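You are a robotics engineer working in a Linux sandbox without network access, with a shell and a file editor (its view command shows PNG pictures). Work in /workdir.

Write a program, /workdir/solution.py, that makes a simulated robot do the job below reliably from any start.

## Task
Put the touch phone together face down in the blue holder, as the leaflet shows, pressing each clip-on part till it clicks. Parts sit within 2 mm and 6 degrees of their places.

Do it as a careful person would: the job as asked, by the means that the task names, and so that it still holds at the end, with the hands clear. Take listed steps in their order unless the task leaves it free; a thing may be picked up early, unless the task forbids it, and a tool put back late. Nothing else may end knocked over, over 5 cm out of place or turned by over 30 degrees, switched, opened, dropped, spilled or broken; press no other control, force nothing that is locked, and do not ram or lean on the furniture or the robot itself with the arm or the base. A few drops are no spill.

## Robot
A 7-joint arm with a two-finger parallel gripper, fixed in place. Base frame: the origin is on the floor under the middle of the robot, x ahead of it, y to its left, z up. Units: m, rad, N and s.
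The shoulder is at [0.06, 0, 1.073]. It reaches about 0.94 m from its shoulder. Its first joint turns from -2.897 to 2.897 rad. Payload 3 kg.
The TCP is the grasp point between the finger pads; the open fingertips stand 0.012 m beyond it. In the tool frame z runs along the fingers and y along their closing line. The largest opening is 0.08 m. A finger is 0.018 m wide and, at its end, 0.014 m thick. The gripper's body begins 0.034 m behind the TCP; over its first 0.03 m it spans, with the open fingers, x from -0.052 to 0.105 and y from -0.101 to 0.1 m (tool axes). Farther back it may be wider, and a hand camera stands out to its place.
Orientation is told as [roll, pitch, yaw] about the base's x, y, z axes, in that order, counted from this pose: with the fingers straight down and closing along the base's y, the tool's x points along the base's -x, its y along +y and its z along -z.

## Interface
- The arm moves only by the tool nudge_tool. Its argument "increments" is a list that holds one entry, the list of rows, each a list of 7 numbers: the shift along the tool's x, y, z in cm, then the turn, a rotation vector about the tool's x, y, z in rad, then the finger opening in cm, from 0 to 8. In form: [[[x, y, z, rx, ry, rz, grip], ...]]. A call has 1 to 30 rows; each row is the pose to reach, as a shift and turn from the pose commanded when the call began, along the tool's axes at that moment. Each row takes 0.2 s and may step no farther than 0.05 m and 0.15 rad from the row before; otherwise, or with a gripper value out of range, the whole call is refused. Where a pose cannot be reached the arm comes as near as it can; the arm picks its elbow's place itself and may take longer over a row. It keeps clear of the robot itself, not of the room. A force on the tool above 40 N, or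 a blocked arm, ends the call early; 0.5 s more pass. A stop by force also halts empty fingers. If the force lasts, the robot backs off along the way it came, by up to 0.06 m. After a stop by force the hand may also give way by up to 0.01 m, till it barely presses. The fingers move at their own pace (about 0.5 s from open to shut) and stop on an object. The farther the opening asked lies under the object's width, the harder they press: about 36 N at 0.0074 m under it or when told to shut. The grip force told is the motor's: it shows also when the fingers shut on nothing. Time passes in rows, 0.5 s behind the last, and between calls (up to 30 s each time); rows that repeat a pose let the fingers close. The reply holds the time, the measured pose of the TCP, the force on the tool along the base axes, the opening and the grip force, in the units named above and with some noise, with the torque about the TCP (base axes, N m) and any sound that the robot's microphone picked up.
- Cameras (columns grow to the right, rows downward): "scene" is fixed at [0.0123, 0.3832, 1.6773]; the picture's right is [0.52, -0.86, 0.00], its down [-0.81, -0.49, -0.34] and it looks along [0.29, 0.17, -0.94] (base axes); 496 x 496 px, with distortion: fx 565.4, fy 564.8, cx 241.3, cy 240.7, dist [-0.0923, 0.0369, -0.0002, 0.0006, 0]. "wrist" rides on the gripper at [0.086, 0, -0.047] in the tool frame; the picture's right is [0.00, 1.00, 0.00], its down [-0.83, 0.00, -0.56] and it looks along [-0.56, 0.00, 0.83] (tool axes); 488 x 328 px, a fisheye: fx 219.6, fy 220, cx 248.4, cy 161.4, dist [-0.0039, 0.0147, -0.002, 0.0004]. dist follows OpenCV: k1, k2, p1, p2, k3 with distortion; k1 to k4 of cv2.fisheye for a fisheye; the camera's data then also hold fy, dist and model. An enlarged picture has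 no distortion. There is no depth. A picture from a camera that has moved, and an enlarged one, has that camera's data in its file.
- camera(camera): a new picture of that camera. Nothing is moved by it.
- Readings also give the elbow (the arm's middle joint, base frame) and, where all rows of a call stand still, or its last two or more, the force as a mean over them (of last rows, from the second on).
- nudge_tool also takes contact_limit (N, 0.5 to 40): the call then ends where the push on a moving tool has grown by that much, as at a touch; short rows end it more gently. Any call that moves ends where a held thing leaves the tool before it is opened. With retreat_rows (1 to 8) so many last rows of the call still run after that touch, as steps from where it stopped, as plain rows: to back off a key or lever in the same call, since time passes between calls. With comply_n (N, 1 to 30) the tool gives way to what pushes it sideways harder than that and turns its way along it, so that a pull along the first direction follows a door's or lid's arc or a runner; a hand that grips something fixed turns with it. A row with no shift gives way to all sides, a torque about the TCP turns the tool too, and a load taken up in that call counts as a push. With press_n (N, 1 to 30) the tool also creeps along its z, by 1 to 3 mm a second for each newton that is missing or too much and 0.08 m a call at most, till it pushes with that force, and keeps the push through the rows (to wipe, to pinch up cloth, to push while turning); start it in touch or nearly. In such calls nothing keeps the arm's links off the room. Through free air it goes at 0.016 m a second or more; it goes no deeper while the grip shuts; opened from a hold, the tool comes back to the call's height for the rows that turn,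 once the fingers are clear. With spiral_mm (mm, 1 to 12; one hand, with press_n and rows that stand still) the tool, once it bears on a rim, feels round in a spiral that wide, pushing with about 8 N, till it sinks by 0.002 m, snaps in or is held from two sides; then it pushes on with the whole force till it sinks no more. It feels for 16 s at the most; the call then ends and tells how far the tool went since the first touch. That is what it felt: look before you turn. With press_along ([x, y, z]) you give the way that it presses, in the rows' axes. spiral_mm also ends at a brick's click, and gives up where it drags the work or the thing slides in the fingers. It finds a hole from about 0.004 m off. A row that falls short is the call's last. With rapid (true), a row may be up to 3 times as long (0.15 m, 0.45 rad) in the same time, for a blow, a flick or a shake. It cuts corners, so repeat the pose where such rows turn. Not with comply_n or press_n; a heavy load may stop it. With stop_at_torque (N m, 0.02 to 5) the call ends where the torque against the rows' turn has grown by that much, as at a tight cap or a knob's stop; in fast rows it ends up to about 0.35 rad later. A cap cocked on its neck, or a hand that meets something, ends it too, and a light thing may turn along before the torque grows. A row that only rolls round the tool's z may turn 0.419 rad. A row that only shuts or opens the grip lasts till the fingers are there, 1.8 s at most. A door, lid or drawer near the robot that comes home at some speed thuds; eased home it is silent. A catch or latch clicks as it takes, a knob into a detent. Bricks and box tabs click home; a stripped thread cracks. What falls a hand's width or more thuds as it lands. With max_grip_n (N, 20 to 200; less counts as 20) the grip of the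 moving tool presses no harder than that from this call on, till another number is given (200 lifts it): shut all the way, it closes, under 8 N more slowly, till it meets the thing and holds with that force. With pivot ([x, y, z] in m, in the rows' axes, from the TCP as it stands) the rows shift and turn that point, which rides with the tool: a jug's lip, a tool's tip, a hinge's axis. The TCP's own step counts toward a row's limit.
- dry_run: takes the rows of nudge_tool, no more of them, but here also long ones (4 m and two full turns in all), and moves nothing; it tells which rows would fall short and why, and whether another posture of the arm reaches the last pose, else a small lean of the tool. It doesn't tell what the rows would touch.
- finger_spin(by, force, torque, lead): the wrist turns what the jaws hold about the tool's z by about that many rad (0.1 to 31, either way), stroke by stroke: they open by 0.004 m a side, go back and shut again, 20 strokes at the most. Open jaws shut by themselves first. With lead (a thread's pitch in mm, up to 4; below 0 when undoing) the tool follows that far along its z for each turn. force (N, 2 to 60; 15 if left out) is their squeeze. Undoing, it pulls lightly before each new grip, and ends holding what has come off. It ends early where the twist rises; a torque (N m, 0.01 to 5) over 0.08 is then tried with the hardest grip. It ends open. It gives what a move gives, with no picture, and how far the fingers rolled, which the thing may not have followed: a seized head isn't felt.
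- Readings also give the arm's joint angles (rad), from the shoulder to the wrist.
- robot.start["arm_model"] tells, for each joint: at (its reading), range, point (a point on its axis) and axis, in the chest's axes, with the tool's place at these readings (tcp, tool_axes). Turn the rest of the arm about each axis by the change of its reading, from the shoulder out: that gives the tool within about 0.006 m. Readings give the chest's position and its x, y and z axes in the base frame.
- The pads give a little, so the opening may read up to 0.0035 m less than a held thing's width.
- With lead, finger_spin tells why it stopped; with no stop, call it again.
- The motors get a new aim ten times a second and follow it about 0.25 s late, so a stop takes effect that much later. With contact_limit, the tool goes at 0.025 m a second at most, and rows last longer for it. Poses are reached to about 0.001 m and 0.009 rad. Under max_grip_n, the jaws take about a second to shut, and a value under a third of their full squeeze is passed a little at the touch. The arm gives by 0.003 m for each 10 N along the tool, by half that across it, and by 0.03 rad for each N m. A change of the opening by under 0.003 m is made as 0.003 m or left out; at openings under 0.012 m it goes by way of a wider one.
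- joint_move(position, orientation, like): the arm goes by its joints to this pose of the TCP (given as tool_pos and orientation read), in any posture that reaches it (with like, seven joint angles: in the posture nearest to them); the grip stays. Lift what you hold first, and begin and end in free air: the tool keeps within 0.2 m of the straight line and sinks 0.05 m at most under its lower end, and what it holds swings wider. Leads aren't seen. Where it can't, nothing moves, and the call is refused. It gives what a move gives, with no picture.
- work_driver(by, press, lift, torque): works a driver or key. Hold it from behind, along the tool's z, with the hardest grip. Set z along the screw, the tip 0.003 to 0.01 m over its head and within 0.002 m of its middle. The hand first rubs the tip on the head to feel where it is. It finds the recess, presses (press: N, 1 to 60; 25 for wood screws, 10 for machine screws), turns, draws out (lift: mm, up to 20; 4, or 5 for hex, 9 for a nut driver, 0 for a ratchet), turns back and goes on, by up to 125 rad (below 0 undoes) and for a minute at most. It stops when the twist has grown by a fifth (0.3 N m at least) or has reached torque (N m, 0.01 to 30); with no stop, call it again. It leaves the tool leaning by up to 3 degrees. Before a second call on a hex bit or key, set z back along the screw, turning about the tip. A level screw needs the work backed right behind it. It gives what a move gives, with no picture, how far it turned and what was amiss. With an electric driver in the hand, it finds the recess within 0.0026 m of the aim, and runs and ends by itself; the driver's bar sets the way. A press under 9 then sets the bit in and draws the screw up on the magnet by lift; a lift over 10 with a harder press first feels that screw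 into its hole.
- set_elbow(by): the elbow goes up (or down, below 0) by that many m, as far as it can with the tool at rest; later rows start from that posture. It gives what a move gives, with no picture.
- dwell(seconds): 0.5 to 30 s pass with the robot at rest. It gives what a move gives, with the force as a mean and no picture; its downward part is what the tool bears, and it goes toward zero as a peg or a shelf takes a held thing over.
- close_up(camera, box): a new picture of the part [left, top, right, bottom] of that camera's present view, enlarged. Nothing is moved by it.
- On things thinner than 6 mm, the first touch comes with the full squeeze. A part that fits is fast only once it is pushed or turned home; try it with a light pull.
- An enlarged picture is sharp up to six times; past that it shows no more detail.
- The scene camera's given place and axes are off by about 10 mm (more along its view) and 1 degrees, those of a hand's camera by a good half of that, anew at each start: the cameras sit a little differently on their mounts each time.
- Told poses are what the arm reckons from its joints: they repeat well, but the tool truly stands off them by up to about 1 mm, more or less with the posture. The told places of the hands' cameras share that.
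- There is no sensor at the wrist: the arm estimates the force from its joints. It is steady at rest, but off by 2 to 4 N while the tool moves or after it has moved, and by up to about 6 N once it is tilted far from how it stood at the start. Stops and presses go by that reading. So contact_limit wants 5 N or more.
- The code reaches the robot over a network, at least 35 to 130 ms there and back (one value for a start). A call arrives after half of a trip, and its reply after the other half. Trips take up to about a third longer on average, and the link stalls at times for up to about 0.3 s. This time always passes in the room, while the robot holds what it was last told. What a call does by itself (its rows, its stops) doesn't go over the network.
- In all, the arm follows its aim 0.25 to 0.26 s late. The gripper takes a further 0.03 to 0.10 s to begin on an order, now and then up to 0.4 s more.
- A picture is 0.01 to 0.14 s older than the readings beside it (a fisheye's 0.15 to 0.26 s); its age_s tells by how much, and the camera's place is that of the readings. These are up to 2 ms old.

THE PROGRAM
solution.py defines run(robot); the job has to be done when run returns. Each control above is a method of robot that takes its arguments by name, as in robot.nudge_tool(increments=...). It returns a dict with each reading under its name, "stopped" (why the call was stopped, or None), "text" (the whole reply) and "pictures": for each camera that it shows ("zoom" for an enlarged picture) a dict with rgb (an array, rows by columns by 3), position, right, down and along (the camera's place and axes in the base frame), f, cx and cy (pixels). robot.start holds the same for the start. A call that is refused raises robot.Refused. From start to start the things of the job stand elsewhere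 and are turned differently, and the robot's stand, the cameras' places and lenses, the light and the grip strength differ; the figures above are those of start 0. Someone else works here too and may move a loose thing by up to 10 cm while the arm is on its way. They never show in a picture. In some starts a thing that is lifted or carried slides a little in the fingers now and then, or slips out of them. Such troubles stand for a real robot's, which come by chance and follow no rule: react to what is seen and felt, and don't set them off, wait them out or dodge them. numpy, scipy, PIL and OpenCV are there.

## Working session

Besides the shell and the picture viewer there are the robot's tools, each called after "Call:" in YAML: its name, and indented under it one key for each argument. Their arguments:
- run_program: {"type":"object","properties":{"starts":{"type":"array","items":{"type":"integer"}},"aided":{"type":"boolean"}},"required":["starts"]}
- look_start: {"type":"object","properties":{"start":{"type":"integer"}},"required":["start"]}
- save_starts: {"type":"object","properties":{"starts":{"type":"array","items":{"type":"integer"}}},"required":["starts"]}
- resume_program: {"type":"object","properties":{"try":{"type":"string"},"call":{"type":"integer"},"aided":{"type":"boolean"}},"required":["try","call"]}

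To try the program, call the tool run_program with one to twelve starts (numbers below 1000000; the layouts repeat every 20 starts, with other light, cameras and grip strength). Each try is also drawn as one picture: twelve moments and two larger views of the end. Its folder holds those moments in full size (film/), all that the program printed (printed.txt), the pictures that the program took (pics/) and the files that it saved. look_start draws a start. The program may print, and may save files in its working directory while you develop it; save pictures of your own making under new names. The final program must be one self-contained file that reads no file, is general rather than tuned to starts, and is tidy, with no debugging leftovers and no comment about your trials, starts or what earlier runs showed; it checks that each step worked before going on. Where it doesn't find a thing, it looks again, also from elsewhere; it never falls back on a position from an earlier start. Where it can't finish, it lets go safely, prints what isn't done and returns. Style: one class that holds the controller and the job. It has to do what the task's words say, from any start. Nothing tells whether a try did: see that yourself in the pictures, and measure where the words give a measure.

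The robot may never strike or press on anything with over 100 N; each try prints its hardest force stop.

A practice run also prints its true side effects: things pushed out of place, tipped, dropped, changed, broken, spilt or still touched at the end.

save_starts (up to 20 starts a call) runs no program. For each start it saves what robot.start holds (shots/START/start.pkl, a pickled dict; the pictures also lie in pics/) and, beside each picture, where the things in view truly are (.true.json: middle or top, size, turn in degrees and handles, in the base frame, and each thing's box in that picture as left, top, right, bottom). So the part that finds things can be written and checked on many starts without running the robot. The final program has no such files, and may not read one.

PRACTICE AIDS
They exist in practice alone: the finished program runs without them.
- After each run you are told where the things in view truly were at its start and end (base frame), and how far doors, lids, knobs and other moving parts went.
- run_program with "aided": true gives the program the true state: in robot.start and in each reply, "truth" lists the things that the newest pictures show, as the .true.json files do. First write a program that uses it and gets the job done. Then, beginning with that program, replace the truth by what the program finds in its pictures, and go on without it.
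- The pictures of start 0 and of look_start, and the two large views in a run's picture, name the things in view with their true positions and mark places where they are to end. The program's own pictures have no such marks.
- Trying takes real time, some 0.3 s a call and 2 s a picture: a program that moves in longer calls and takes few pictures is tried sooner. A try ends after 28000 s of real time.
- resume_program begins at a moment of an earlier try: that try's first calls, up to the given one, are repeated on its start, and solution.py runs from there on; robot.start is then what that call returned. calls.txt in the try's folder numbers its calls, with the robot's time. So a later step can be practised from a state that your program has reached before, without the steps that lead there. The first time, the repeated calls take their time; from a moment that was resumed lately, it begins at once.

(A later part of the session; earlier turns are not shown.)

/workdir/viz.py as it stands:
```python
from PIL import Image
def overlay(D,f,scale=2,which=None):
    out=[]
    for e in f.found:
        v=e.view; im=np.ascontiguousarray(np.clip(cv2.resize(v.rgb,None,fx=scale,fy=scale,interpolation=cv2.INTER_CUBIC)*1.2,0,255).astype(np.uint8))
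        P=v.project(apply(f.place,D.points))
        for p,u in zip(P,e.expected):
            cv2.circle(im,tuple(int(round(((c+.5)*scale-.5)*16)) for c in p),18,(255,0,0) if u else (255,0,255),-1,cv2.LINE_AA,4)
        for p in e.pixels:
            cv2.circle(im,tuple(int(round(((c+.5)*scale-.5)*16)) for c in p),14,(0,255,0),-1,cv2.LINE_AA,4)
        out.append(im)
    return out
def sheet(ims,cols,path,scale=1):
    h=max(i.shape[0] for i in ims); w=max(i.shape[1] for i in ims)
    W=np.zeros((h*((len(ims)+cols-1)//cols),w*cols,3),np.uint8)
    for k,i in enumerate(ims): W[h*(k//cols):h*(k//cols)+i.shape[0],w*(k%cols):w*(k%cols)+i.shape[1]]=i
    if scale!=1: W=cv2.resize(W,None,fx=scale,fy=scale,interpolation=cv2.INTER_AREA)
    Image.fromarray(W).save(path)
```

```bash
cd /workdir && sed -n 225,345p src/c_job.py
```

```text
            if np.linalg.norm(error[:3]) < 0.02 and np.linalg.norm(error[3:]) < 0.2:
                return
            self.note("SHORT", error * 1000)
            self.swing(target)
        raise Trouble("a place is out of the arm's reach")

    def settle(self, target, within):
        """Comes down onto a pose, and anew while the joints stick too far off it along x, y or z.

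        Tells whether the way was free.
        """
        for attempt in range(6):
            path = [target @ pose(z=4 * MM)] if attempt else []
            if not self.move(*path, target, pace=2.5 * MM, contact_limit=7):
                return False
            error = between(target, self.hand)
            self.note("settle", error * 1000)
            if np.all(np.abs(error[:3]) < np.multiply(within, MM * (1 + 0.15 * attempt))):
                break
        return True

    def set_opening(self, opening, **options):
        self.opening = float(np.clip(opening, 0, 0.08))
        self.nudge([np.zeros(6)] * 6, **options)

    def feel(self, depth):
        """Lowers the hand slowly by up to `depth`; tells whether it touched something."""
        return not self.move(pose(z=-depth) @ self.aim, pace=0.7 * MM, trust=0, contact_limit=6)

    # Looking

    def close_up(self, spot, radius):
        """An enlarged picture of the surroundings of a point, from where the hand is."""
        wide = View(self.fisheye)
        wide.frame = self.hand @ self.mount @ self.correction
        size = np.array(wide.rgb.shape[1::-1])
        middle = np.clip(wide.project(spot), 30, size - 30)
        distance = np.linalg.norm(spot - wide.frame[:3, 3])
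        half = max(30, wide.lens["f"] * np.arctan(radius / distance))
        corners = np.r_[np.maximum(middle - half, 0), np.minimum(middle + half, size)]
        reply = self.listen(self.robot.close_up(camera="wrist", box=[int(c) for c in corners]))
        return View(reply["pictures"]["zoom"], self.correction)

    def look(self, spot, radius, yaw, ahead, height):
        """Photographs a point with the fingertips `ahead` of it and `height` over it.

        A picture is older than the pose told with it, so it counts only if the arm stood still.
        """
        target = pose(*spot, yaw) @ pose(-ahead, 0, height)
        target[2, 3] = max(target[2, 3], self.level + CRUISE)
        way, distance = outward(target)
        target[:3, 3] -= way * max(0.0, distance - REACH - 0.01)
        self.opening = 0.08
        self.travel(target)
        for allowed in (0.6, 0.8, 1.0):
            time.sleep(0.3)
            view = self.close_up(spot, radius)
            drift = between(self.hand @ self.mount, view.told)
            self.note("drift", drift * 1000)
            if np.linalg.norm(drift[:3] + 0.1 * np.cross(drift[3:], UP)) < allowed * MM:
                self.sightings += 1
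                self.mount = self.mount @ twist(drift / min(self.sightings, 15))
                break
            self.read(self.robot.dwell(seconds=0.5))
        return view

    def look_over(self, drawing, place, turn, margin=5 * MM, slanting=True):
        """Steep and slanting views of a thing, with the hand turned as it is to work there."""
        yaw, middle = yaw_of(place) + turn, apply(place, drawing.height * UP)
        if drawing.radius > 0.045:
            ends = [apply(place, (x, 0, drawing.height)) for x in (-0.028, 0.028)]
            views = [self.look(end, 0.042 + margin, yaw, 0.06, 0.05) for end in ends]
        else:
            views = [self.look(middle, drawing.radius + margin, yaw, 0.065, 0.04)]
        if slanting:
            views.append(self.look(middle, 0.8 * drawing.radius + margin, yaw, 0.0, 0.03))
        return views

    def wide_views(self):
        """Pictures of the table from both cameras, with the arm in one place after another."""
        yield View(self.robot.start["pictures"]["scene"])
        for angle in (1.0, 0.3, 1.7, -0.4, -1.1):
            self.swing(pose(*SHOULDER, angle) @ pose(0.5, yaw=np.pi))
            for camera in ("scene", "wrist"):
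                yield View(self.robot.camera(camera=camera)["pictures"][camera])

    def find_holder(self):
        """Finds the holder in a wide view and confirms it from above."""
        outline = HOLDER.without(HOLDER.mark > 0)
        for wide in self.wide_views():
            eye, sight = wide.frame[:3, 3], wide.frame[:3, 2]
            middle = pose(*eye + sight * (self.level - eye[2]) / sight[2])
            for score, guess in scan(outline, [wide], middle, (0.55, 0.55),
                                     np.radians(np.arange(0, 180, 4)), 3 * MM, count=4):
                colours, seen = wide.sample(apply(guess, outline.points * 0.7)[None])
                blue = np.mean(likeness(tone(colours), "blue") * seen)
                way, distance = outward(guess)
                if score < 0.45 or blue < 0.4 or not 0.3 < distance < 0.87:
                    continue
                if guess[:3, 1] @ way < 0:
                    guess = guess @ pose(yaw=np.pi)
                self.swing(guess @ pose(yaw=ALONG))
                view = self.look(guess[:3, 3], 0.11, yaw_of(guess) + ALONG, 0.02, 0.15)
                guesses = [guess @ pose(z=z * MM, yaw=yaw)
                           for z in range(-24, 25, 6) for yaw in (0, np.pi)]
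                score, place = best_match(HOLDER, [view], guesses, (0.05, 0.05),
                                          turns_within(HOLDER, 0.14, MM), MM)
                self.note("holder", score, place[:3, 3] * 1000, np.degrees(yaw_of(place)), outward(place)[1] * 1000)
                if score > 0.45:
                    return pose(*place[:2, 3], self.level, yaw_of(place))
        raise Trouble("the holder was not found")

    def calibrate_camera(self, holder, views, stations, doubt):
        """Adds views of the holder, fits the hand camera's mounting to them, and tells its pose."""
        for turns in ((0.3, ALONG), (0.0, -1.2), (-0.4, -1.9)):
            new = [self.look(apply(holder, (x, 0, 0)), 0.075 + doubt, yaw_of(holder) + turn,
                             ahead, height) for turn in turns for x, ahead, height in stations]
            correction, result = calibrate(HOLDER, views + new, holder, doubt)
            self.note("calibrated", between(np.eye(4), correction) * 1000, result)
            if result.quality > 0.65:
                self.correction = correction
```

```bash
cd /workdir && cat src/b_vision.py; cat ev.sh; ls runs | tail -40
```

```text
def pose(x=0.0, y=0.0, z=0.0, yaw=0.0):
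    c, s = np.cos(yaw), np.sin(yaw)
    return np.array([[c, -s, 0, x], [s, c, 0, y], [0, 0, 1, z], [0, 0, 0, 1.0]])


def twist(six):
    """The pose given by a shift and a rotation vector."""
    out = np.eye(4)
    out[:3, 3], out[:3, :3] = six[:3], Rotation.from_rotvec(six[3:6]).as_matrix()
    return out


def between(a, b):
    """Shift and rotation vector that lead from pose a to pose b, in a's axes."""
    step = np.linalg.inv(a) @ b
    return np.r_[step[:3, 3], Rotation.from_matrix(step[:3, :3]).as_rotvec()]


def apply(frame, points):
    return np.asarray(points) @ frame[:3, :3].T + frame[:3, 3]


def yaw_of(frame):
    return np.arctan2(frame[1, 0], frame[0, 0])


def wrap(angle, period=2 * np.pi):
    return (angle + period / 2) % period - period / 2


class View:
    """A picture with its lens; `frame` is the camera's pose, `told` that pose uncorrected."""

    def __init__(self, picture, correction=np.eye(4)):
        self.lens = picture
        self.rgb = picture["rgb"].astype(np.float32)
        self.told = np.eye(4)
        axes = np.column_stack([picture["right"], picture["down"], picture["along"]])
        self.told[:3, :3] = Rotation.from_matrix(axes).as_matrix()
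        self.told[:3, 3] = picture["position"]
        self.frame = self.told @ correction

    def project(self, points, frame=None):
        frame = self.frame if frame is None else frame
        local = (points - frame[:3, 3]) @ frame[:3, :3]
        flat = local[..., :2] / np.maximum(local[..., 2:], 1e-3)
        lens = self.lens
        if "dist" in lens:
            r = np.linalg.norm(flat, axis=-1, keepdims=True) + 1e-9
            k = lens["dist"]
            if lens["model"] == "fisheye":
                a = np.arctan(r)
                flat = flat * a / r * np.polyval([k[3], k[2], k[1], k[0], 1], a * a)
            else:
                flat = flat * np.polyval([k[4], k[1], k[0], 1], np.minimum(r * r, 1))
        return flat * (lens["f"], lens.get("fy", lens["f"])) + (lens["cx"], lens["cy"])

    def sample(self, points):
        """Colours at a 2-d array of points, and whether each point is in the picture."""
        pixels = self.project(points).astype(np.float32)
        rows, columns = self.rgb.shape[:2]
        seen = np.all((pixels > 1) & (pixels < (columns - 2, rows - 2)), axis=-1)
        return cv2.remap(self.rgb, pixels, None, cv2.INTER_LINEAR,
                         borderMode=cv2.BORDER_REPLICATE), seen


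def edge_map(views, middle, half, cell):
    """Colour edges of about unit strength, and tones, on a grid round the pose `middle`."""
    xs, ys = (np.arange(-h, h + 1) * cell for h in half)
    grid = apply(middle, np.stack([*np.meshgrid(xs, ys), np.zeros((len(ys), len(xs)))], axis=-1))
    edges, tones, weight = (np.zeros(grid.shape[:2] + (n,), np.float32) for n in (6, 3, 1))
    for view in views:
        colours, seen = view.sample(grid)
        level = tone(cv2.GaussianBlur(colours, (0, 0), 0.9))
        slope = np.dstack([cv2.Sobel(level, -1, 1, 0), cv2.Sobel(level, -1, 0, 1)]) / 8
        slope /= np.linalg.norm(slope, axis=-1, keepdims=True) + 0.03
        edges += slope * seen[..., None]
        tones += tone(colours) * seen[..., None]
        weight += seen[..., None]
    return edges / np.maximum(weight, 1), tones / np.maximum(weight, 1)


def likeness(tones, colour):
    """How well tones match a named colour, from 0 to 1; tint counts more than brightness."""
    difference = tones - tone(COLOURS[colour])
    bright = difference.mean(axis=-1)
    tint = np.sum((difference - bright[..., None]) ** 2, axis=-1)
    return np.exp(-tint / 0.1 - bright ** 2 / 0.9)


def scan(drawing, views, middle, half, turns, cell, count=1):
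    """The best few poses of a drawing in the plane of `middle`, within `half`, with scores."""
    rim = int(drawing.radius / cell) + 3
    nx, ny = (round(h / cell) for h in half)
    heights = dict(zip(drawing.mark, drawing.points[:, 2]))
    maps = {height: edge_map(views, middle @ pose(z=height), (nx + rim, ny + rim), cell)
            for height in set(heights.values())}
    edges = {index: maps[height][0] for index, height in heights.items()}
    fills = {index: likeness(maps[height][1], drawing.inside[index])
             for index, height in heights.items()}
    picked, filled = drawing.spread_out(96), drawing.spread_out(48)
    inner = drawing.points[filled] - drawing.normals[filled] * max(0.6 * MM, 0.9 * cell)
    best = np.full((2 * ny + 1, 2 * nx + 1), -1, np.float32)
    best_turn = np.zeros_like(best)
    for turn in turns:
        axes = pose(yaw=turn)[:2, :2]
        normals = drawing.normals[picked, :2] @ axes.T
        wanted = (normals[:, :, None] * drawing.contrast[picked, None, :]).reshape(-1, 1, 6)
        score = np.zeros_like(best)
        cells = np.round(drawing.points[picked, :2] @ axes.T / cell).astype(int) + rim
        for (i, j), index, weights in zip(cells, drawing.mark[picked], wanted * 0.65 / len(picked)):
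            score += cv2.transform(edges[index][j:j + 2 * ny + 1, i:i + 2 * nx + 1], weights)
        cells = np.round(inner[:, :2] @ axes.T / cell).astype(int) + rim
        for (i, j), index in zip(cells, drawing.mark[filled]):
            score += fills[index][j:j + 2 * ny + 1, i:i + 2 * nx + 1] * (0.35 / len(filled))
        best_turn[score > best] = turn
        best = np.maximum(best, score)
    peaks = []
    for _ in range(count):
        j, i = np.unravel_index(best.argmax(), best.shape)
        peaks.append((float(best[j, i]),
                      middle @ pose((i - nx) * cell, (j - ny) * cell, yaw=best_turn[j, i])))
        cv2.circle(best, (int(i), int(j)), int(0.6 * rim) + 2, -1, -1)
    return peaks


def best_match(drawing, views, guesses, half, turns, cell):
    """The best score and pose from scans round several guesses, such as at several heights."""
    return max((scan(drawing, views, guess, half, turns, cell)[0] for guess in guesses),
               key=lambda peak: peak[0])


def turns_within(drawing, angle, cell):
    """Turns up to `angle` either way, so close that no edge moves by much more than a cell."""
    count = int(np.ceil(angle * drawing.radius / (1.5 * cell)))
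    return np.linspace(-angle, angle, 2 * count + 1)


@dataclass
class Edges:
    """Where a drawing's sample points were found in one view."""
    view: View
    points: np.ndarray
    pixels: np.ndarray
    across: np.ndarray
    index: np.ndarray
    expected: np.ndarray

    def misfit(self, place, camera):
        """Distance of each point from its edge, in mm across the line of sight."""
        pixels = self.view.project(apply(place, self.points), camera)
        return np.sum((pixels - self.pixels) * self.across, axis=1)


def find_edges(drawing, view, place, reach):
    """Looks up to `reach` either side of each expected edge for the right step in colour."""
    own = drawing.seen_from(apply(np.linalg.inv(place), view.frame[:3, 3]))
    points = apply(place, own)
    normals = drawing.normals @ place[:3, :3].T
    along = np.cross(place[:3, 2], normals)
    sight = view.frame[:3, 3] - points
    wall_shown = drawing.wall * np.sum(normals * sight, axis=1) / np.abs(sight @ place[:3, 2])
    pixel = np.linalg.norm(sight, axis=1).mean() / view.lens["f"]
    step = max(0.6 * pixel, reach / 25)
    count = int(reach / step) + 4
    offsets = np.arange(-count, count + 1) * step
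    lines = points[:, None] + offsets[:, None] * normals[:, None]
    strips = [view.sample(lines + side * pixel * along[:, None]) for side in (-1.5, 0, 1.5)]
    profile = cv2.GaussianBlur(np.mean([s[0] for s in strips], axis=0), (5, 1), 1.0)
    usable = strips[1][1].all(axis=1) & (wall_shown < 0.2 * MM)

    change = tone(profile[:, 4:]) - tone(profile[:, :-4])
    size = np.linalg.norm(change, axis=-1)
    aligned = np.sum(change * drawing.contrast[:, None], axis=-1)
    strength = np.where(drawing.any_colour[:, None], size, np.where(aligned > 0.6 * size, aligned, 0))
    slope = np.linalg.norm(profile[:, 3:-1] - profile[:, 1:-3], axis=-1)
    peak = (slope[:, 1:-1] >= slope[:, :-2]) & (slope[:, 1:-1] > slope[:, 2:])
    strength = strength[:, 1:-1] * peak
    nearness = np.exp(-0.5 * (offsets[3:-3] / reach) ** 2)
    rows, k = np.arange(len(points)), (np.sqrt(strength) * nearness).argmax(axis=1)
    left, top, right = (slope[rows, k + i] for i in range(3))
    found = offsets[k + 3] + step * 0.5 * (left - right) / np.minimum(left - 2 * top + right, -1e-6)

    index = np.flatnonzero(usable & (strength[rows, k] > 0.06))
    spots = points[index] + found[index, None] * normals[index]
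    pixels = view.project(spots)
    tangent = view.project(spots + MM * along[index]) - pixels
    across = tangent[:, ::-1] * (1, -1) / np.linalg.norm(tangent, axis=1, keepdims=True)
    return Edges(view, own[index], pixels, across * pixel / MM, index, usable)


def robust_step(misfits, x, tolerance):
    """Improves the unknowns x, each in units of its expected size; stray edges count little."""
    first = misfits(x)
    slopes = np.column_stack([(misfits(x + step) - first) / 0.01 for step in 0.01 * np.eye(len(x))])
    change = np.zeros(len(x))
    for width in tolerance * np.array([4, 3, 2, 1.5, 1, 1, 1, 1]):
        weights = 1 / (1 + ((first + slopes @ change) / width) ** 2) ** 2 / EDGE_NOISE ** 2
        change = -np.linalg.solve((slopes.T * weights) @ slopes + np.eye(len(x)),
                                  (slopes.T * weights) @ first + x)
    return x + change


def shaken(camera, wobble):
    """A camera's pose, turned a little: its told pose is unsteady by about SHAKE."""
    return camera @ twist(np.r_[0, 0, 0, wobble * SHAKE, 0])


def calibrate(drawing, views, place, doubt):
    """The hand camera's mounting error, and the pose of a level thing of known height.

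    In each view the thing may show up to `doubt` away from where it is expected.
    """
    spread = np.array([6 * MM] * 3 + [0.012] * 3 + [10 * MM, 10 * MM, 0.02 * MM, 0.002, 0.002, 0.05])

    def unpack(x):
        return twist(x[:6] * spread[:6]), place @ twist(x[6:12] * spread[6:])

    def misfits(x):
        correction, spot = unpack(x)
        return np.concatenate([edges.misfit(spot, shaken(edges.view.told @ correction, wobble))
                               for edges, wobble in zip(found, x[12:].reshape(-1, 2))])

    x = np.zeros(12 + 2 * len(views))
    found, loose = [], np.array([3 * MM, 3 * MM, 6 * MM, 0.015, 0.015, 0.04])
    guesses = [place @ pose(z=z) for z in np.arange(-doubt, doubt + MM, 3 * MM)]
    for view in views:
        _, near = best_match(drawing, [view], guesses, (1.5 * doubt, 1.5 * doubt),
                             turns_within(drawing, 0.07, MM), MM)
        found += fit(drawing, [view], near, loose, reach=3 * MM).found
    for tolerance in (5, 1, 0.3):
        x = robust_step(misfits, x, tolerance)
    for radius in (3, 2, 1.5, 1.0, 0.5, 0.35):
        correction, spot = unpack(x)
        for view in views:
            view.frame = view.told @ correction
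        found = [find_edges(drawing, view, spot, radius * MM) for view in views]
        x = robust_step(misfits, x, radius / 2)
    correction, spot = unpack(x)
    return correction, Fit.judge(drawing, spot, found, misfits(x))


@dataclass
class Fit:
    """A measured pose, and the shares of the edges in view that agree with it."""
    place: np.ndarray
    quality: float   # of all edges
    weakest: float   # of the mark that agrees least
    found: list

    @classmethod
    def judge(cls, drawing, place, found, misfits):
        marks = np.concatenate([drawing.mark[edges.index] for edges in found])
        agreeing = np.bincount(marks[np.abs(misfits) < 0.2], minlength=len(drawing.inside))
        expected = sum(np.bincount(drawing.mark[edges.expected], minlength=len(drawing.inside))
                       for edges in found)
        return cls(place, agreeing.sum() / max(expected.sum(), 10),
                   np.min((agreeing + 1) / (expected + 1)), found)


def fit(drawing, views, start, spread, prior=None, reach=MM):
    """Refines the pose `start` of a drawing, held to `prior` by the deviations `spread`."""
    prior = start if prior is None else prior

    def misfits(x):
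        place = prior @ twist(x[:6] * spread)
        return np.concatenate([edges.misfit(place, shaken(edges.view.frame, wobble))
                               for edges, wobble in zip(found, x[6:].reshape(-1, 2))])

    x = np.r_[between(prior, start) / spread, np.zeros(2 * len(views))]
    for radius in (reach, reach * 0.65, 0.5 * MM, 0.4 * MM):
        found = [find_edges(drawing, view, prior @ twist(x[:6] * spread), radius) for view in views]
        x = robust_step(misfits, x, radius / MM / 2)
    return Fit.judge(drawing, prior @ twist(x[:6] * spread), found, misfits(x))


def fit_aslant(drawing, views, level):
    """Fits a thing that may lie aslant, starting from several tilts of its best level pose."""
    spread = np.array([5 * MM, 5 * MM, 5 * MM, 0.15, 0.15, 0.1])
    tilt, reach = min(0.3, 8 * MM / drawing.radius), MM + 0.05 * drawing.radius
    results = []
    for roll, pitch in itertools.product((0, -tilt, tilt), repeat=2):
        rough = fit(drawing, views, level @ twist([0, 0, 0, roll, pitch, 0]), spread, reach=reach)
        results.append(fit(drawing, views, rough.place, spread, reach=reach / 2))
    return max(results, key=lambda result: round(result.quality + result.weakest / 3, 1))


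def slide_between(drawing, place, before, after):
    """How far a thing's face has shifted along x between two views from the same place."""
    cell = (0.4 if drawing.large else 0.15) * MM
    face = pose(*apply(place, drawing.height * UP))
    outline = (apply(place, drawing.points) - face[:3, 3])[:, :2] / cell
    reach, rim = round(7 * MM / cell), 2 * round(0.7 * MM / cell) + 1
    half = np.abs(outline).max(axis=0).astype(int) + (reach + 1, 1)
    first, second = (edge_map([view], face, half, cell)[0][..., :3] for view in (before, after))
    mask = np.zeros(first.shape[:2], np.uint8)
    cv2.fillConvexPoly(mask, cv2.convexHull((outline + half).astype(np.int32)), 1)
    first *= (np.linalg.norm(first, axis=-1) * cv2.erode(mask, np.ones((rim, rim))))[..., None]
    return (cv2.matchTemplate(second, first[:, reach:-reach], cv2.TM_CCORR).argmax() - reach) * cell
#!/bin/bash
# events of a run: ./ev.sh 024
cd /workdir; grep -E "TROUBLE|COAXED|REPLY|SHORT|touched|FAILED|DETOUR|MOVED|DROP" runs/$1_start*/out.txt | grep -vE "REPLY \['heard: snap'\]|MOVED (panel rest|frame rest|touch panel|inner frame|ringer|main board)" | sed 's/runs.[0-9]*_start//; s/.out.txt//' | cut -c1-${2:-150}
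for d in runs/$1_start*; do echo -n "$(basename $d | cut -c10-):$(grep -c 'heard: snap' $d/out.txt):$(tail -1 $d/out.txt | cut -c1-11); "; done; echo
013_start9
014_start7
015_start7
016_start7
017_start7
018_start7
019_start27
019_start47
020_start7
023_start43
023_start7
024_start1
024_start12
024_start13
024_start14
024_start15
024_start16
024_start17
024_start20
024_start4
024_start43
024_start7
024_start8
025_start21
025_start22
025_start23
025_start24
025_start25
025_start26
025_start28
025_start29
025_start30
025_start31
025_start35
025_start38
026_start29
027_start29
028_start16
028_start29
028_start38
```

```bash
cd /workdir && cat t16.py; cat lg.py; sed -n 345,400p src/c_job.py; grep -n "=====\|held\|lowered\|seated" runs/025_start29/out.txt | sed -n 1,30p | cut -c1-170
```

```text
exec(open('lg.py').read())
G=Log(sys.argv[1])
ims=[np.ascontiguousarray(G.view(int(a)).rgb.astype(np.uint8)) for a in sys.argv[2:]]
for i,a in zip(ims,sys.argv[2:]): cv2.putText(i,a,(4,16),0,.55,(255,255,0),1)
sheet(ims,4 if len(ims)>9 else 3,'pics/o.png',.8 if len(ims)>9 else 1)
import pickle,sys,time,glob
exec(open('/workdir/src/a_models.py').read()+open('/workdir/src/b_vision.py').read()+open('/workdir/src/c_job.py').read()); exec(open('/workdir/viz.py').read())
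np.set_printoptions(suppress=True,precision=2,linewidth=190)
class Log:
    def __init__(s,run):
        run=str(run).split(":"); s.dir=glob.glob("/workdir/runs/%03d_*%s"%(int(run[0]),"start"+run[1] if len(run)>1 else ""))[0]
        s.d=pickle.load(open(s.dir+'/log.pkl','rb')); s.corr=s.d['correction']; s.fits=s.d['fits']; s.placed=s.d['placed']
    def view(s,i):
        z=dict(s.d['views'][i]); z['rgb']=cv2.imdecode(z['rgb'],1); v=View(z,s.corr); v.number=i; v.hand=z['hand']; return v
    def views(s,l): return [s.view(i) for i in l]
def residuals(D,f):
    """rows: mark, nx, ny, tilt, outward offset mm, view, px, py"""
    out=[]
    for k,e in enumerate(f.found):
        P=apply(f.place,e.points); N=D.normals[e.index]@f.place[:3,:3].T
        g=np.sum((e.view.project(P+N*MM)-e.view.project(P))*e.across,axis=1)
        r=-e.misfit(f.place,e.view.frame)/g; s=e.view.frame[:3,3]-P
        t=np.arctan2(-np.sum(s*N,1),s[:,2])
        out.append(np.c_[D.mark[e.index],D.normals[e.index,:2],t,r,np.full(len(r),k),D.points[e.index,:2]*1000])
    return np.vstack(out)
                self.correction = correction
                views += new
                return upright(result.place)
        raise Trouble("the hand camera could not be calibrated")

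    def measure_holder(self):
        """Finds the holder, feels its height, and calibrates the hand camera on it."""
        views, high = [], ((0, 0.07, 0.11), (0, -0.02, 0.09))
        holder = self.calibrate_camera(self.find_holder(), views, high, 24 * MM)
        self.opening = 0.0
        self.travel(pose(z=0.04) @ reachable(holder @ pose(y=-0.012, z=-0.02), 5 * MM))
        if not self.feel(0.04):
            raise Trouble("the holder's top was not felt")
        self.level = holder[2, 3] = self.hand[2, 3] - sag(self.hand, 0)
        self.note("level", self.level, self.reply["ft_force"])
        low = (0.03, 0.06, 0.05), (-0.03, 0.06, 0.05), (0.02, -0.01, 0.04)
        self.placed["holder"] = self.calibrate_camera(holder, views, low, 3 * MM)

    def survey(self):
        """Photographs the work area from above."""
        rows = (-0.01, (0.2, 0.01, -0.18)), (-0.14, (-0.18, 0.01, 0.2))
        spots = [self.placed["holder"] @ pose(x, y, -2 * MM) for y, xs in rows for x in xs]
        self.overview = [(spot, self.look(spot[:3, 3], 0.115, yaw_of(spot) + ALONG, 0.03, 0.15))
                         for spot in spots]

    def candidates(self, drawing, pictures, half=(0.115, 0.1), astray=False):
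        """The likeliest places of a thing in pictures from above, best first."""
        holder = self.placed["holder"]
        cell = (1.5 if drawing.large else 0.8) * MM
        turns = turns_within(drawing, np.pi if astray else 0.2, cell)
        peaks = [peak for spot, view in pictures for z in ((-12, 0, 12) if astray else (0,))
                 for peak in scan(drawing, [view], spot @ pose(z=z * MM), half, turns, cell, 2)]
        chosen = []
        for score, place in sorted(peaks, key=lambda peak: -peak[0]):
            new = all(apart(place, other) > 0.012 for _, other in chosen)
            if score > 0.4 and new and between(holder, place)[1] < 0.08:
                chosen.append((score, place))
        self.note("candidates", " ".join("%.2f%s" % (s, between(holder, p)[[0, 1, 2, 5]] * 1000) for s, p in chosen[:3]))
        return [place for _, place in chosen[:3]]

    def match(self, drawing, views, guess, half, heights, spread=None):
        """Searches views for a thing round a guess, and measures it; None if it is not there."""
        cell = (0.6 if drawing.large else 0.3) * MM
        score, near = best_match(drawing, views, [guess @ pose(z=z * MM) for z in heights],
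                                 (half, half), turns_within(drawing, 0.15, cell), cell)
        if spread is None:
            result = fit_aslant(drawing, views, near)
            score, _ = scan(drawing, views, result.place, (cell, cell), [0], cell)[0]
        else:
            result = fit(drawing, views, near, spread, reach=0.8 * MM)
        self.note("match", drawing, score, between(guess, result.place) * 1000, result)
        sure = score > 0.55 and result.quality > 0.7 and result.weakest > 0.5
        return result.place if sure else None

    def right_way_round(self, part, place):
        """Of the poses in which a part looks the same, the one nearest to the holder's turn."""
17:c28 ===== touch panel
36:c56 held touch panel 0.0571 [ 0.08  0.17 -0.04 -0.77  6.22  1.04] q=0.76 w=0.65 fit#4 v24
42:c64 lowered touch panel False [0.03 0.53 1.8  3.23 3.22 0.45] 0.27 [0.1, -0.3, -0.1]
49:c73 seated touch panel [ 0.08  0.23  0.1  -2.69  2.12 -1.71] 0.27
50:c73 ===== display module
72:c101 held display module 0.0492 [ 0.03  0.06  0.12 -4.62  2.28 -1.63] q=1.00 w=1.00 fit#10 v39
78:c109 lowered display module False [ 0.67  0.62  5.34 -1.61 -1.71  2.05] -0.22 [-2.0, -0.2, 0.1]
84:c116 seated display module [  0.54   0.34  -0.02 -11.26  -0.75   2.98] 0.28
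85:c116 ===== home button
103:c142 held home button 0.0070 [ 0.09  0.28  0.02 -7.76  0.19 -0.09] q=1.00 w=1.00 fit#14 v55
109:c150 lowered home button False [-0.31  0.51  7.39 -4.21 -3.77  4.21] -0.0106 [-0.3, 0.7, -0.7]
115:c157 seated home button [ -2.45   0.13   0.13 -31.37  88.81 -66.19] 0.73
121:c165 seated home button [ -0.39  -0.09  -0.4  -11.39  -9.81   7.61] -0.28
122:c165 ===== earpiece
133:c177 held earpiece 0.0050 [ 0.11  0.3   0.04 -1.43  0.04 -0.42] q=1.00 w=1.00 fit#19 v66
137:c183 lowered earpiece False [-0.06  0.32  7.43 -2.05 -5.43 -2.87] 0.0354 [-0.8, 0.8, 0.0]
```

```bash
cd /workdir && python3 t16.py 25:29 41 42 43 44 45 46 58 59 60
```

```text
(no output)
```

View /workdir/pics/o.png

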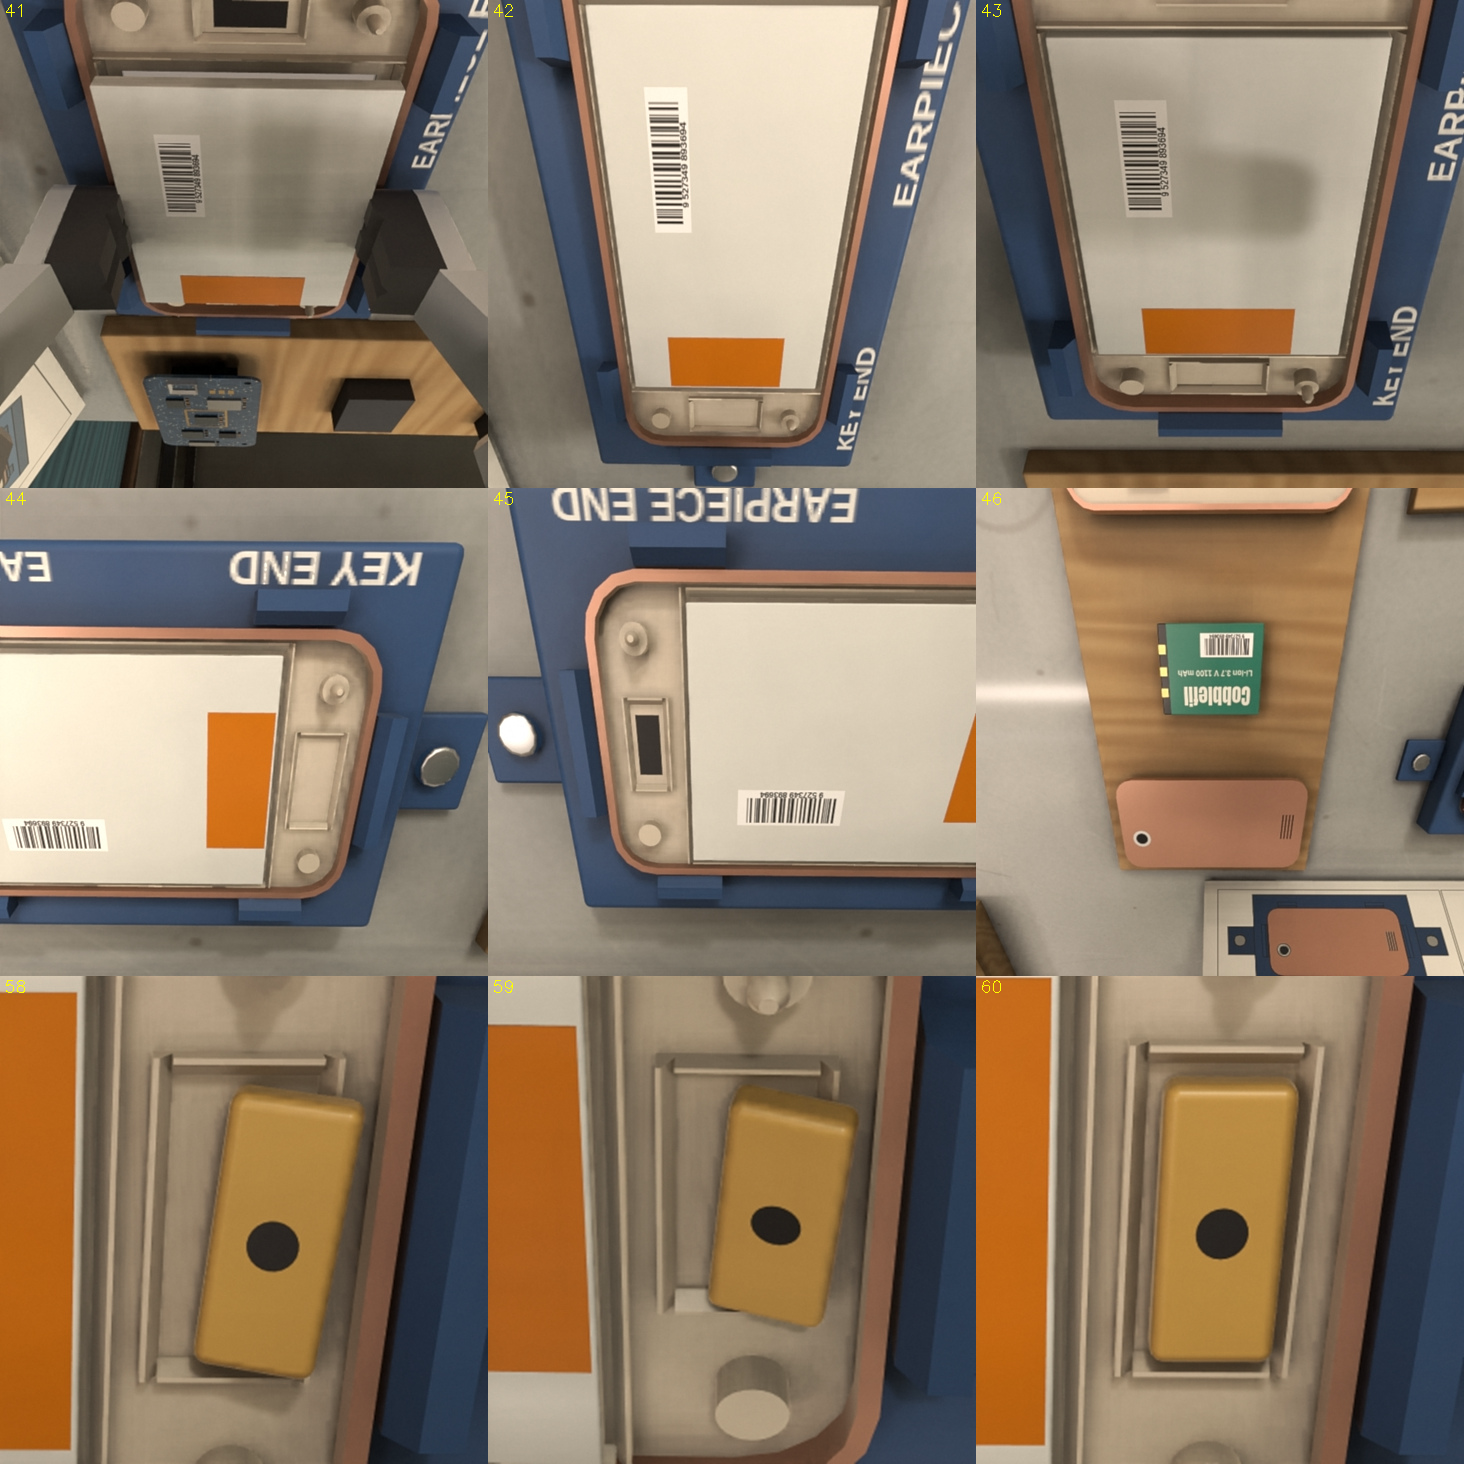

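```bash
cd /workdir && sed -n 400,425p src/c_job.py; grep -hE " match " runs/02[45]_start*/out.txt | awk '{for(i=1;i<=NF;i++) if($i ~ /^\[/){s=$(i-1);break}; n=$3; for(i=1;i<=NF;i++){if($i~/^q=/)q=substr($i,3); if($i~/^w=/)w=substr($i,3)}; if(s>0.55&&q>0.7&&w>0.5) print n,s,q,w}' | sort -k1,1 -k2,2n | awk '{c[$1]++; if(c[$1]<=3) print}' | paste - - - 
```

```text
        """Of the poses in which a part looks the same, the one nearest to the holder's turn."""
        turn = wrap(yaw_of(place) - yaw_of(self.placed["holder"]))
        return place @ pose(yaw=wrap(turn, part.period) - turn)

    def measure(self, part, guess, astray):
        """The exact pose of a loose part that is about at `guess`, or None."""
        guess = self.right_way_round(part, guess)
        if astray:
            guess[2, 3] = self.level - 3 * MM
            views = self.look_over(part.drawing, guess, part.turn, 15 * MM)
            place = self.match(part.drawing, views, guess, 12 * MM, np.arange(-16, 18, 1.2))
        else:
            views = self.look_over(part.drawing, guess, part.turn, 7 * MM)
            place = self.match(part.drawing, views, guess, 6 * MM, np.arange(-1.6, 1.7, 0.8), LYING)
        return None if place is None else self.right_way_round(part, place)

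    def inspect(self, part):
        """The pose of a part if it lies in or about its seat, else None."""
        seat = self.seat_of(part)
        views = self.look_over(part.drawing, seat, part.turn)
        for spread in (LOOSE, None):
            place = self.match(part.drawing, views, seat, 4 * MM, np.arange(0, 4.1, 0.7), spread)
            if place is not None:
                return self.right_way_round(part, place)
        return None

back 0.64 0.99 0.99	back 0.65 0.92 0.75	back 0.65 0.92 0.78
battery 0.74 0.93 0.87	battery 0.76 0.94 0.88	battery 0.76 0.98 0.96
camera 0.57 0.93 0.86	camera 0.58 0.96 0.92	camera 0.60 0.82 0.66
coin 0.68 0.98 0.94	coin 0.71 0.97 0.94	coin 0.75 1.00 1.00
display 0.77 0.86 0.76	display 0.77 0.93 0.86	display 0.79 0.90 0.88
earpiece 0.72 0.92 0.91	earpiece 0.81 0.98 0.96	earpiece 0.83 0.92 0.86
home 0.65 0.95 0.91	home 0.68 0.97 0.94	home 0.70 0.83 0.70
inner 0.78 0.92 0.59	inner 0.79 0.98 0.80	inner 0.80 0.91 0.69
main 0.67 0.91 0.87	main 0.69 0.92 0.90	main 0.70 0.81 0.68
memory 0.63 0.76 0.57	memory 0.65 0.84 0.69	memory 0.65 0.86 0.69
ringer 0.70 1.00 1.00	ringer 0.70 1.00 1.00	ringer 0.73 0.95 0.91
shield 0.81 1.00 1.00	shield 0.82 0.98 0.96	shield 0.82 0.99 0.99
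sim 0.79 1.00 1.00	sim 0.81 1.00 1.00	sim 0.82 0.99 0.99
stand 0.67 0.80 0.80	stand 0.68 0.76 0.76	stand 0.68 0.86 0.87
touch 0.66 0.96 0.90	touch 0.67 0.94 0.85	touch 0.67 0.94 0.85
```

```bash
cd /workdir && diff -q src/c_job.py src/c_job_v5.bak; grep -HE " match " runs/02[045]_start*/out.txt runs/01[1-9]_start*/out.txt 2>/dev/null | awk '{for(i=1;i<=NF;i++) if($i ~ /^\[/){s=$(i-1);break}; n=$3; for(i=1;i<=NF;i++){if($i~/^q=/)q=substr($i,3); if($i~/^w=/)w=substr($i,3)}; if(s+q>1.05 && s+q<1.48) print substr($1,6,22),n,s,q,w,s+q}' | sed 's/.out.txt//' | sort -k6,6n | tail -50
```

```text
024_start1:c32 coin 0.63 0.47 0.17 1.1
025_start38:c1 earpiece 0.36 0.74 0.70 1.1
025_start38:c1 earpiece 0.45 0.67 0.57 1.12
025_start29:c2 earpiece 0.49 0.64 0.51 1.13
025_start38:c1 earpiece 0.36 0.77 0.71 1.13
012_start8:c50 stand 0.70 0.44 0.44 1.14
025_start38:c1 earpiece 0.37 0.77 0.72 1.14
012_start14:c1 main 0.49 0.66 0.60 1.15
025_start38:c2 earpiece 0.52 0.63 0.48 1.15
025_start29:c2 earpiece 0.54 0.62 0.54 1.16
012_start2:c37 coin 0.55 0.64 0.63 1.19
025_start29:c2 earpiece 0.53 0.66 0.52 1.19
012_start4:c53 stand 0.70 0.50 0.50 1.2
012_start4:c52 stand 0.72 0.50 0.50 1.22
012_start4:c54 stand 0.72 0.50 0.50 1.22
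024_start4:c12 home 0.49 0.73 0.71 1.22
012_start2:c44 coin 0.64 0.59 0.52 1.23
025_start29:c3 earpiece 0.67 0.56 0.37 1.23
012_start2:c44 coin 0.63 0.61 0.39 1.24
012_start2:c41 coin 0.62 0.64 0.04 1.26
025_start29:c2 earpiece 0.51 0.75 0.74 1.26
025_start29:c2 earpiece 0.52 0.75 0.75 1.27
025_start29:c2 earpiece 0.55 0.72 0.69 1.27
025_start29:c3 earpiece 0.51 0.76 0.75 1.27
025_start38:c2 earpiece 0.66 0.61 0.43 1.27
024_start17:c1 main 0.62 0.68 0.52 1.3
025_start29:c2 earpiece 0.77 0.55 0.37 1.32
024_start13:c4 memory 0.72 0.62 0.05 1.34
025_start29:c3 earpiece 0.82 0.52 0.42 1.34
013_start10:c1 stand 0.71 0.64 0.64 1.35
012_start14:c1 main 0.66 0.70 0.57 1.36
024_start13:c3 memory 0.72 0.64 0.03 1.36
024_start13:c4 memory 0.73 0.63 0.16 1.36
025_start24:c5 stand 0.69 0.69 0.69 1.38
012_start19:c3 inner 0.76 0.63 0.56 1.39
024_start13:c4 memory 0.63 0.76 0.57 1.39
025_start35:c5 stand 0.71 0.68 0.68 1.39
025_start38:c2 earpiece 0.77 0.63 0.51 1.4
013_start10:c5 stand 0.70 0.71 0.72 1.41
024_start43:c2 camera 0.60 0.82 0.66 1.42
012_start14:c1 home 0.67 0.76 0.59 1.43
025_start24:c5 stand 0.68 0.76 0.76 1.44
025_start24:c5 stand 0.69 0.75 0.75 1.44
012_start4:c23 camera 0.55 0.91 0.79 1.46
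012_start8:c45 stand 0.67 0.79 0.80 1.46
013_start10:c1 stand 0.70 0.76 0.76 1.46
025_start24:c1 stand 0.69 0.77 0.77 1.46
025_start26:c4 memory 0.74 0.72 0.35 1.46
025_start24:c4 stand 0.67 0.80 0.80 1.47
025_start30:c5 stand 0.71 0.76 0.76 1.47
```

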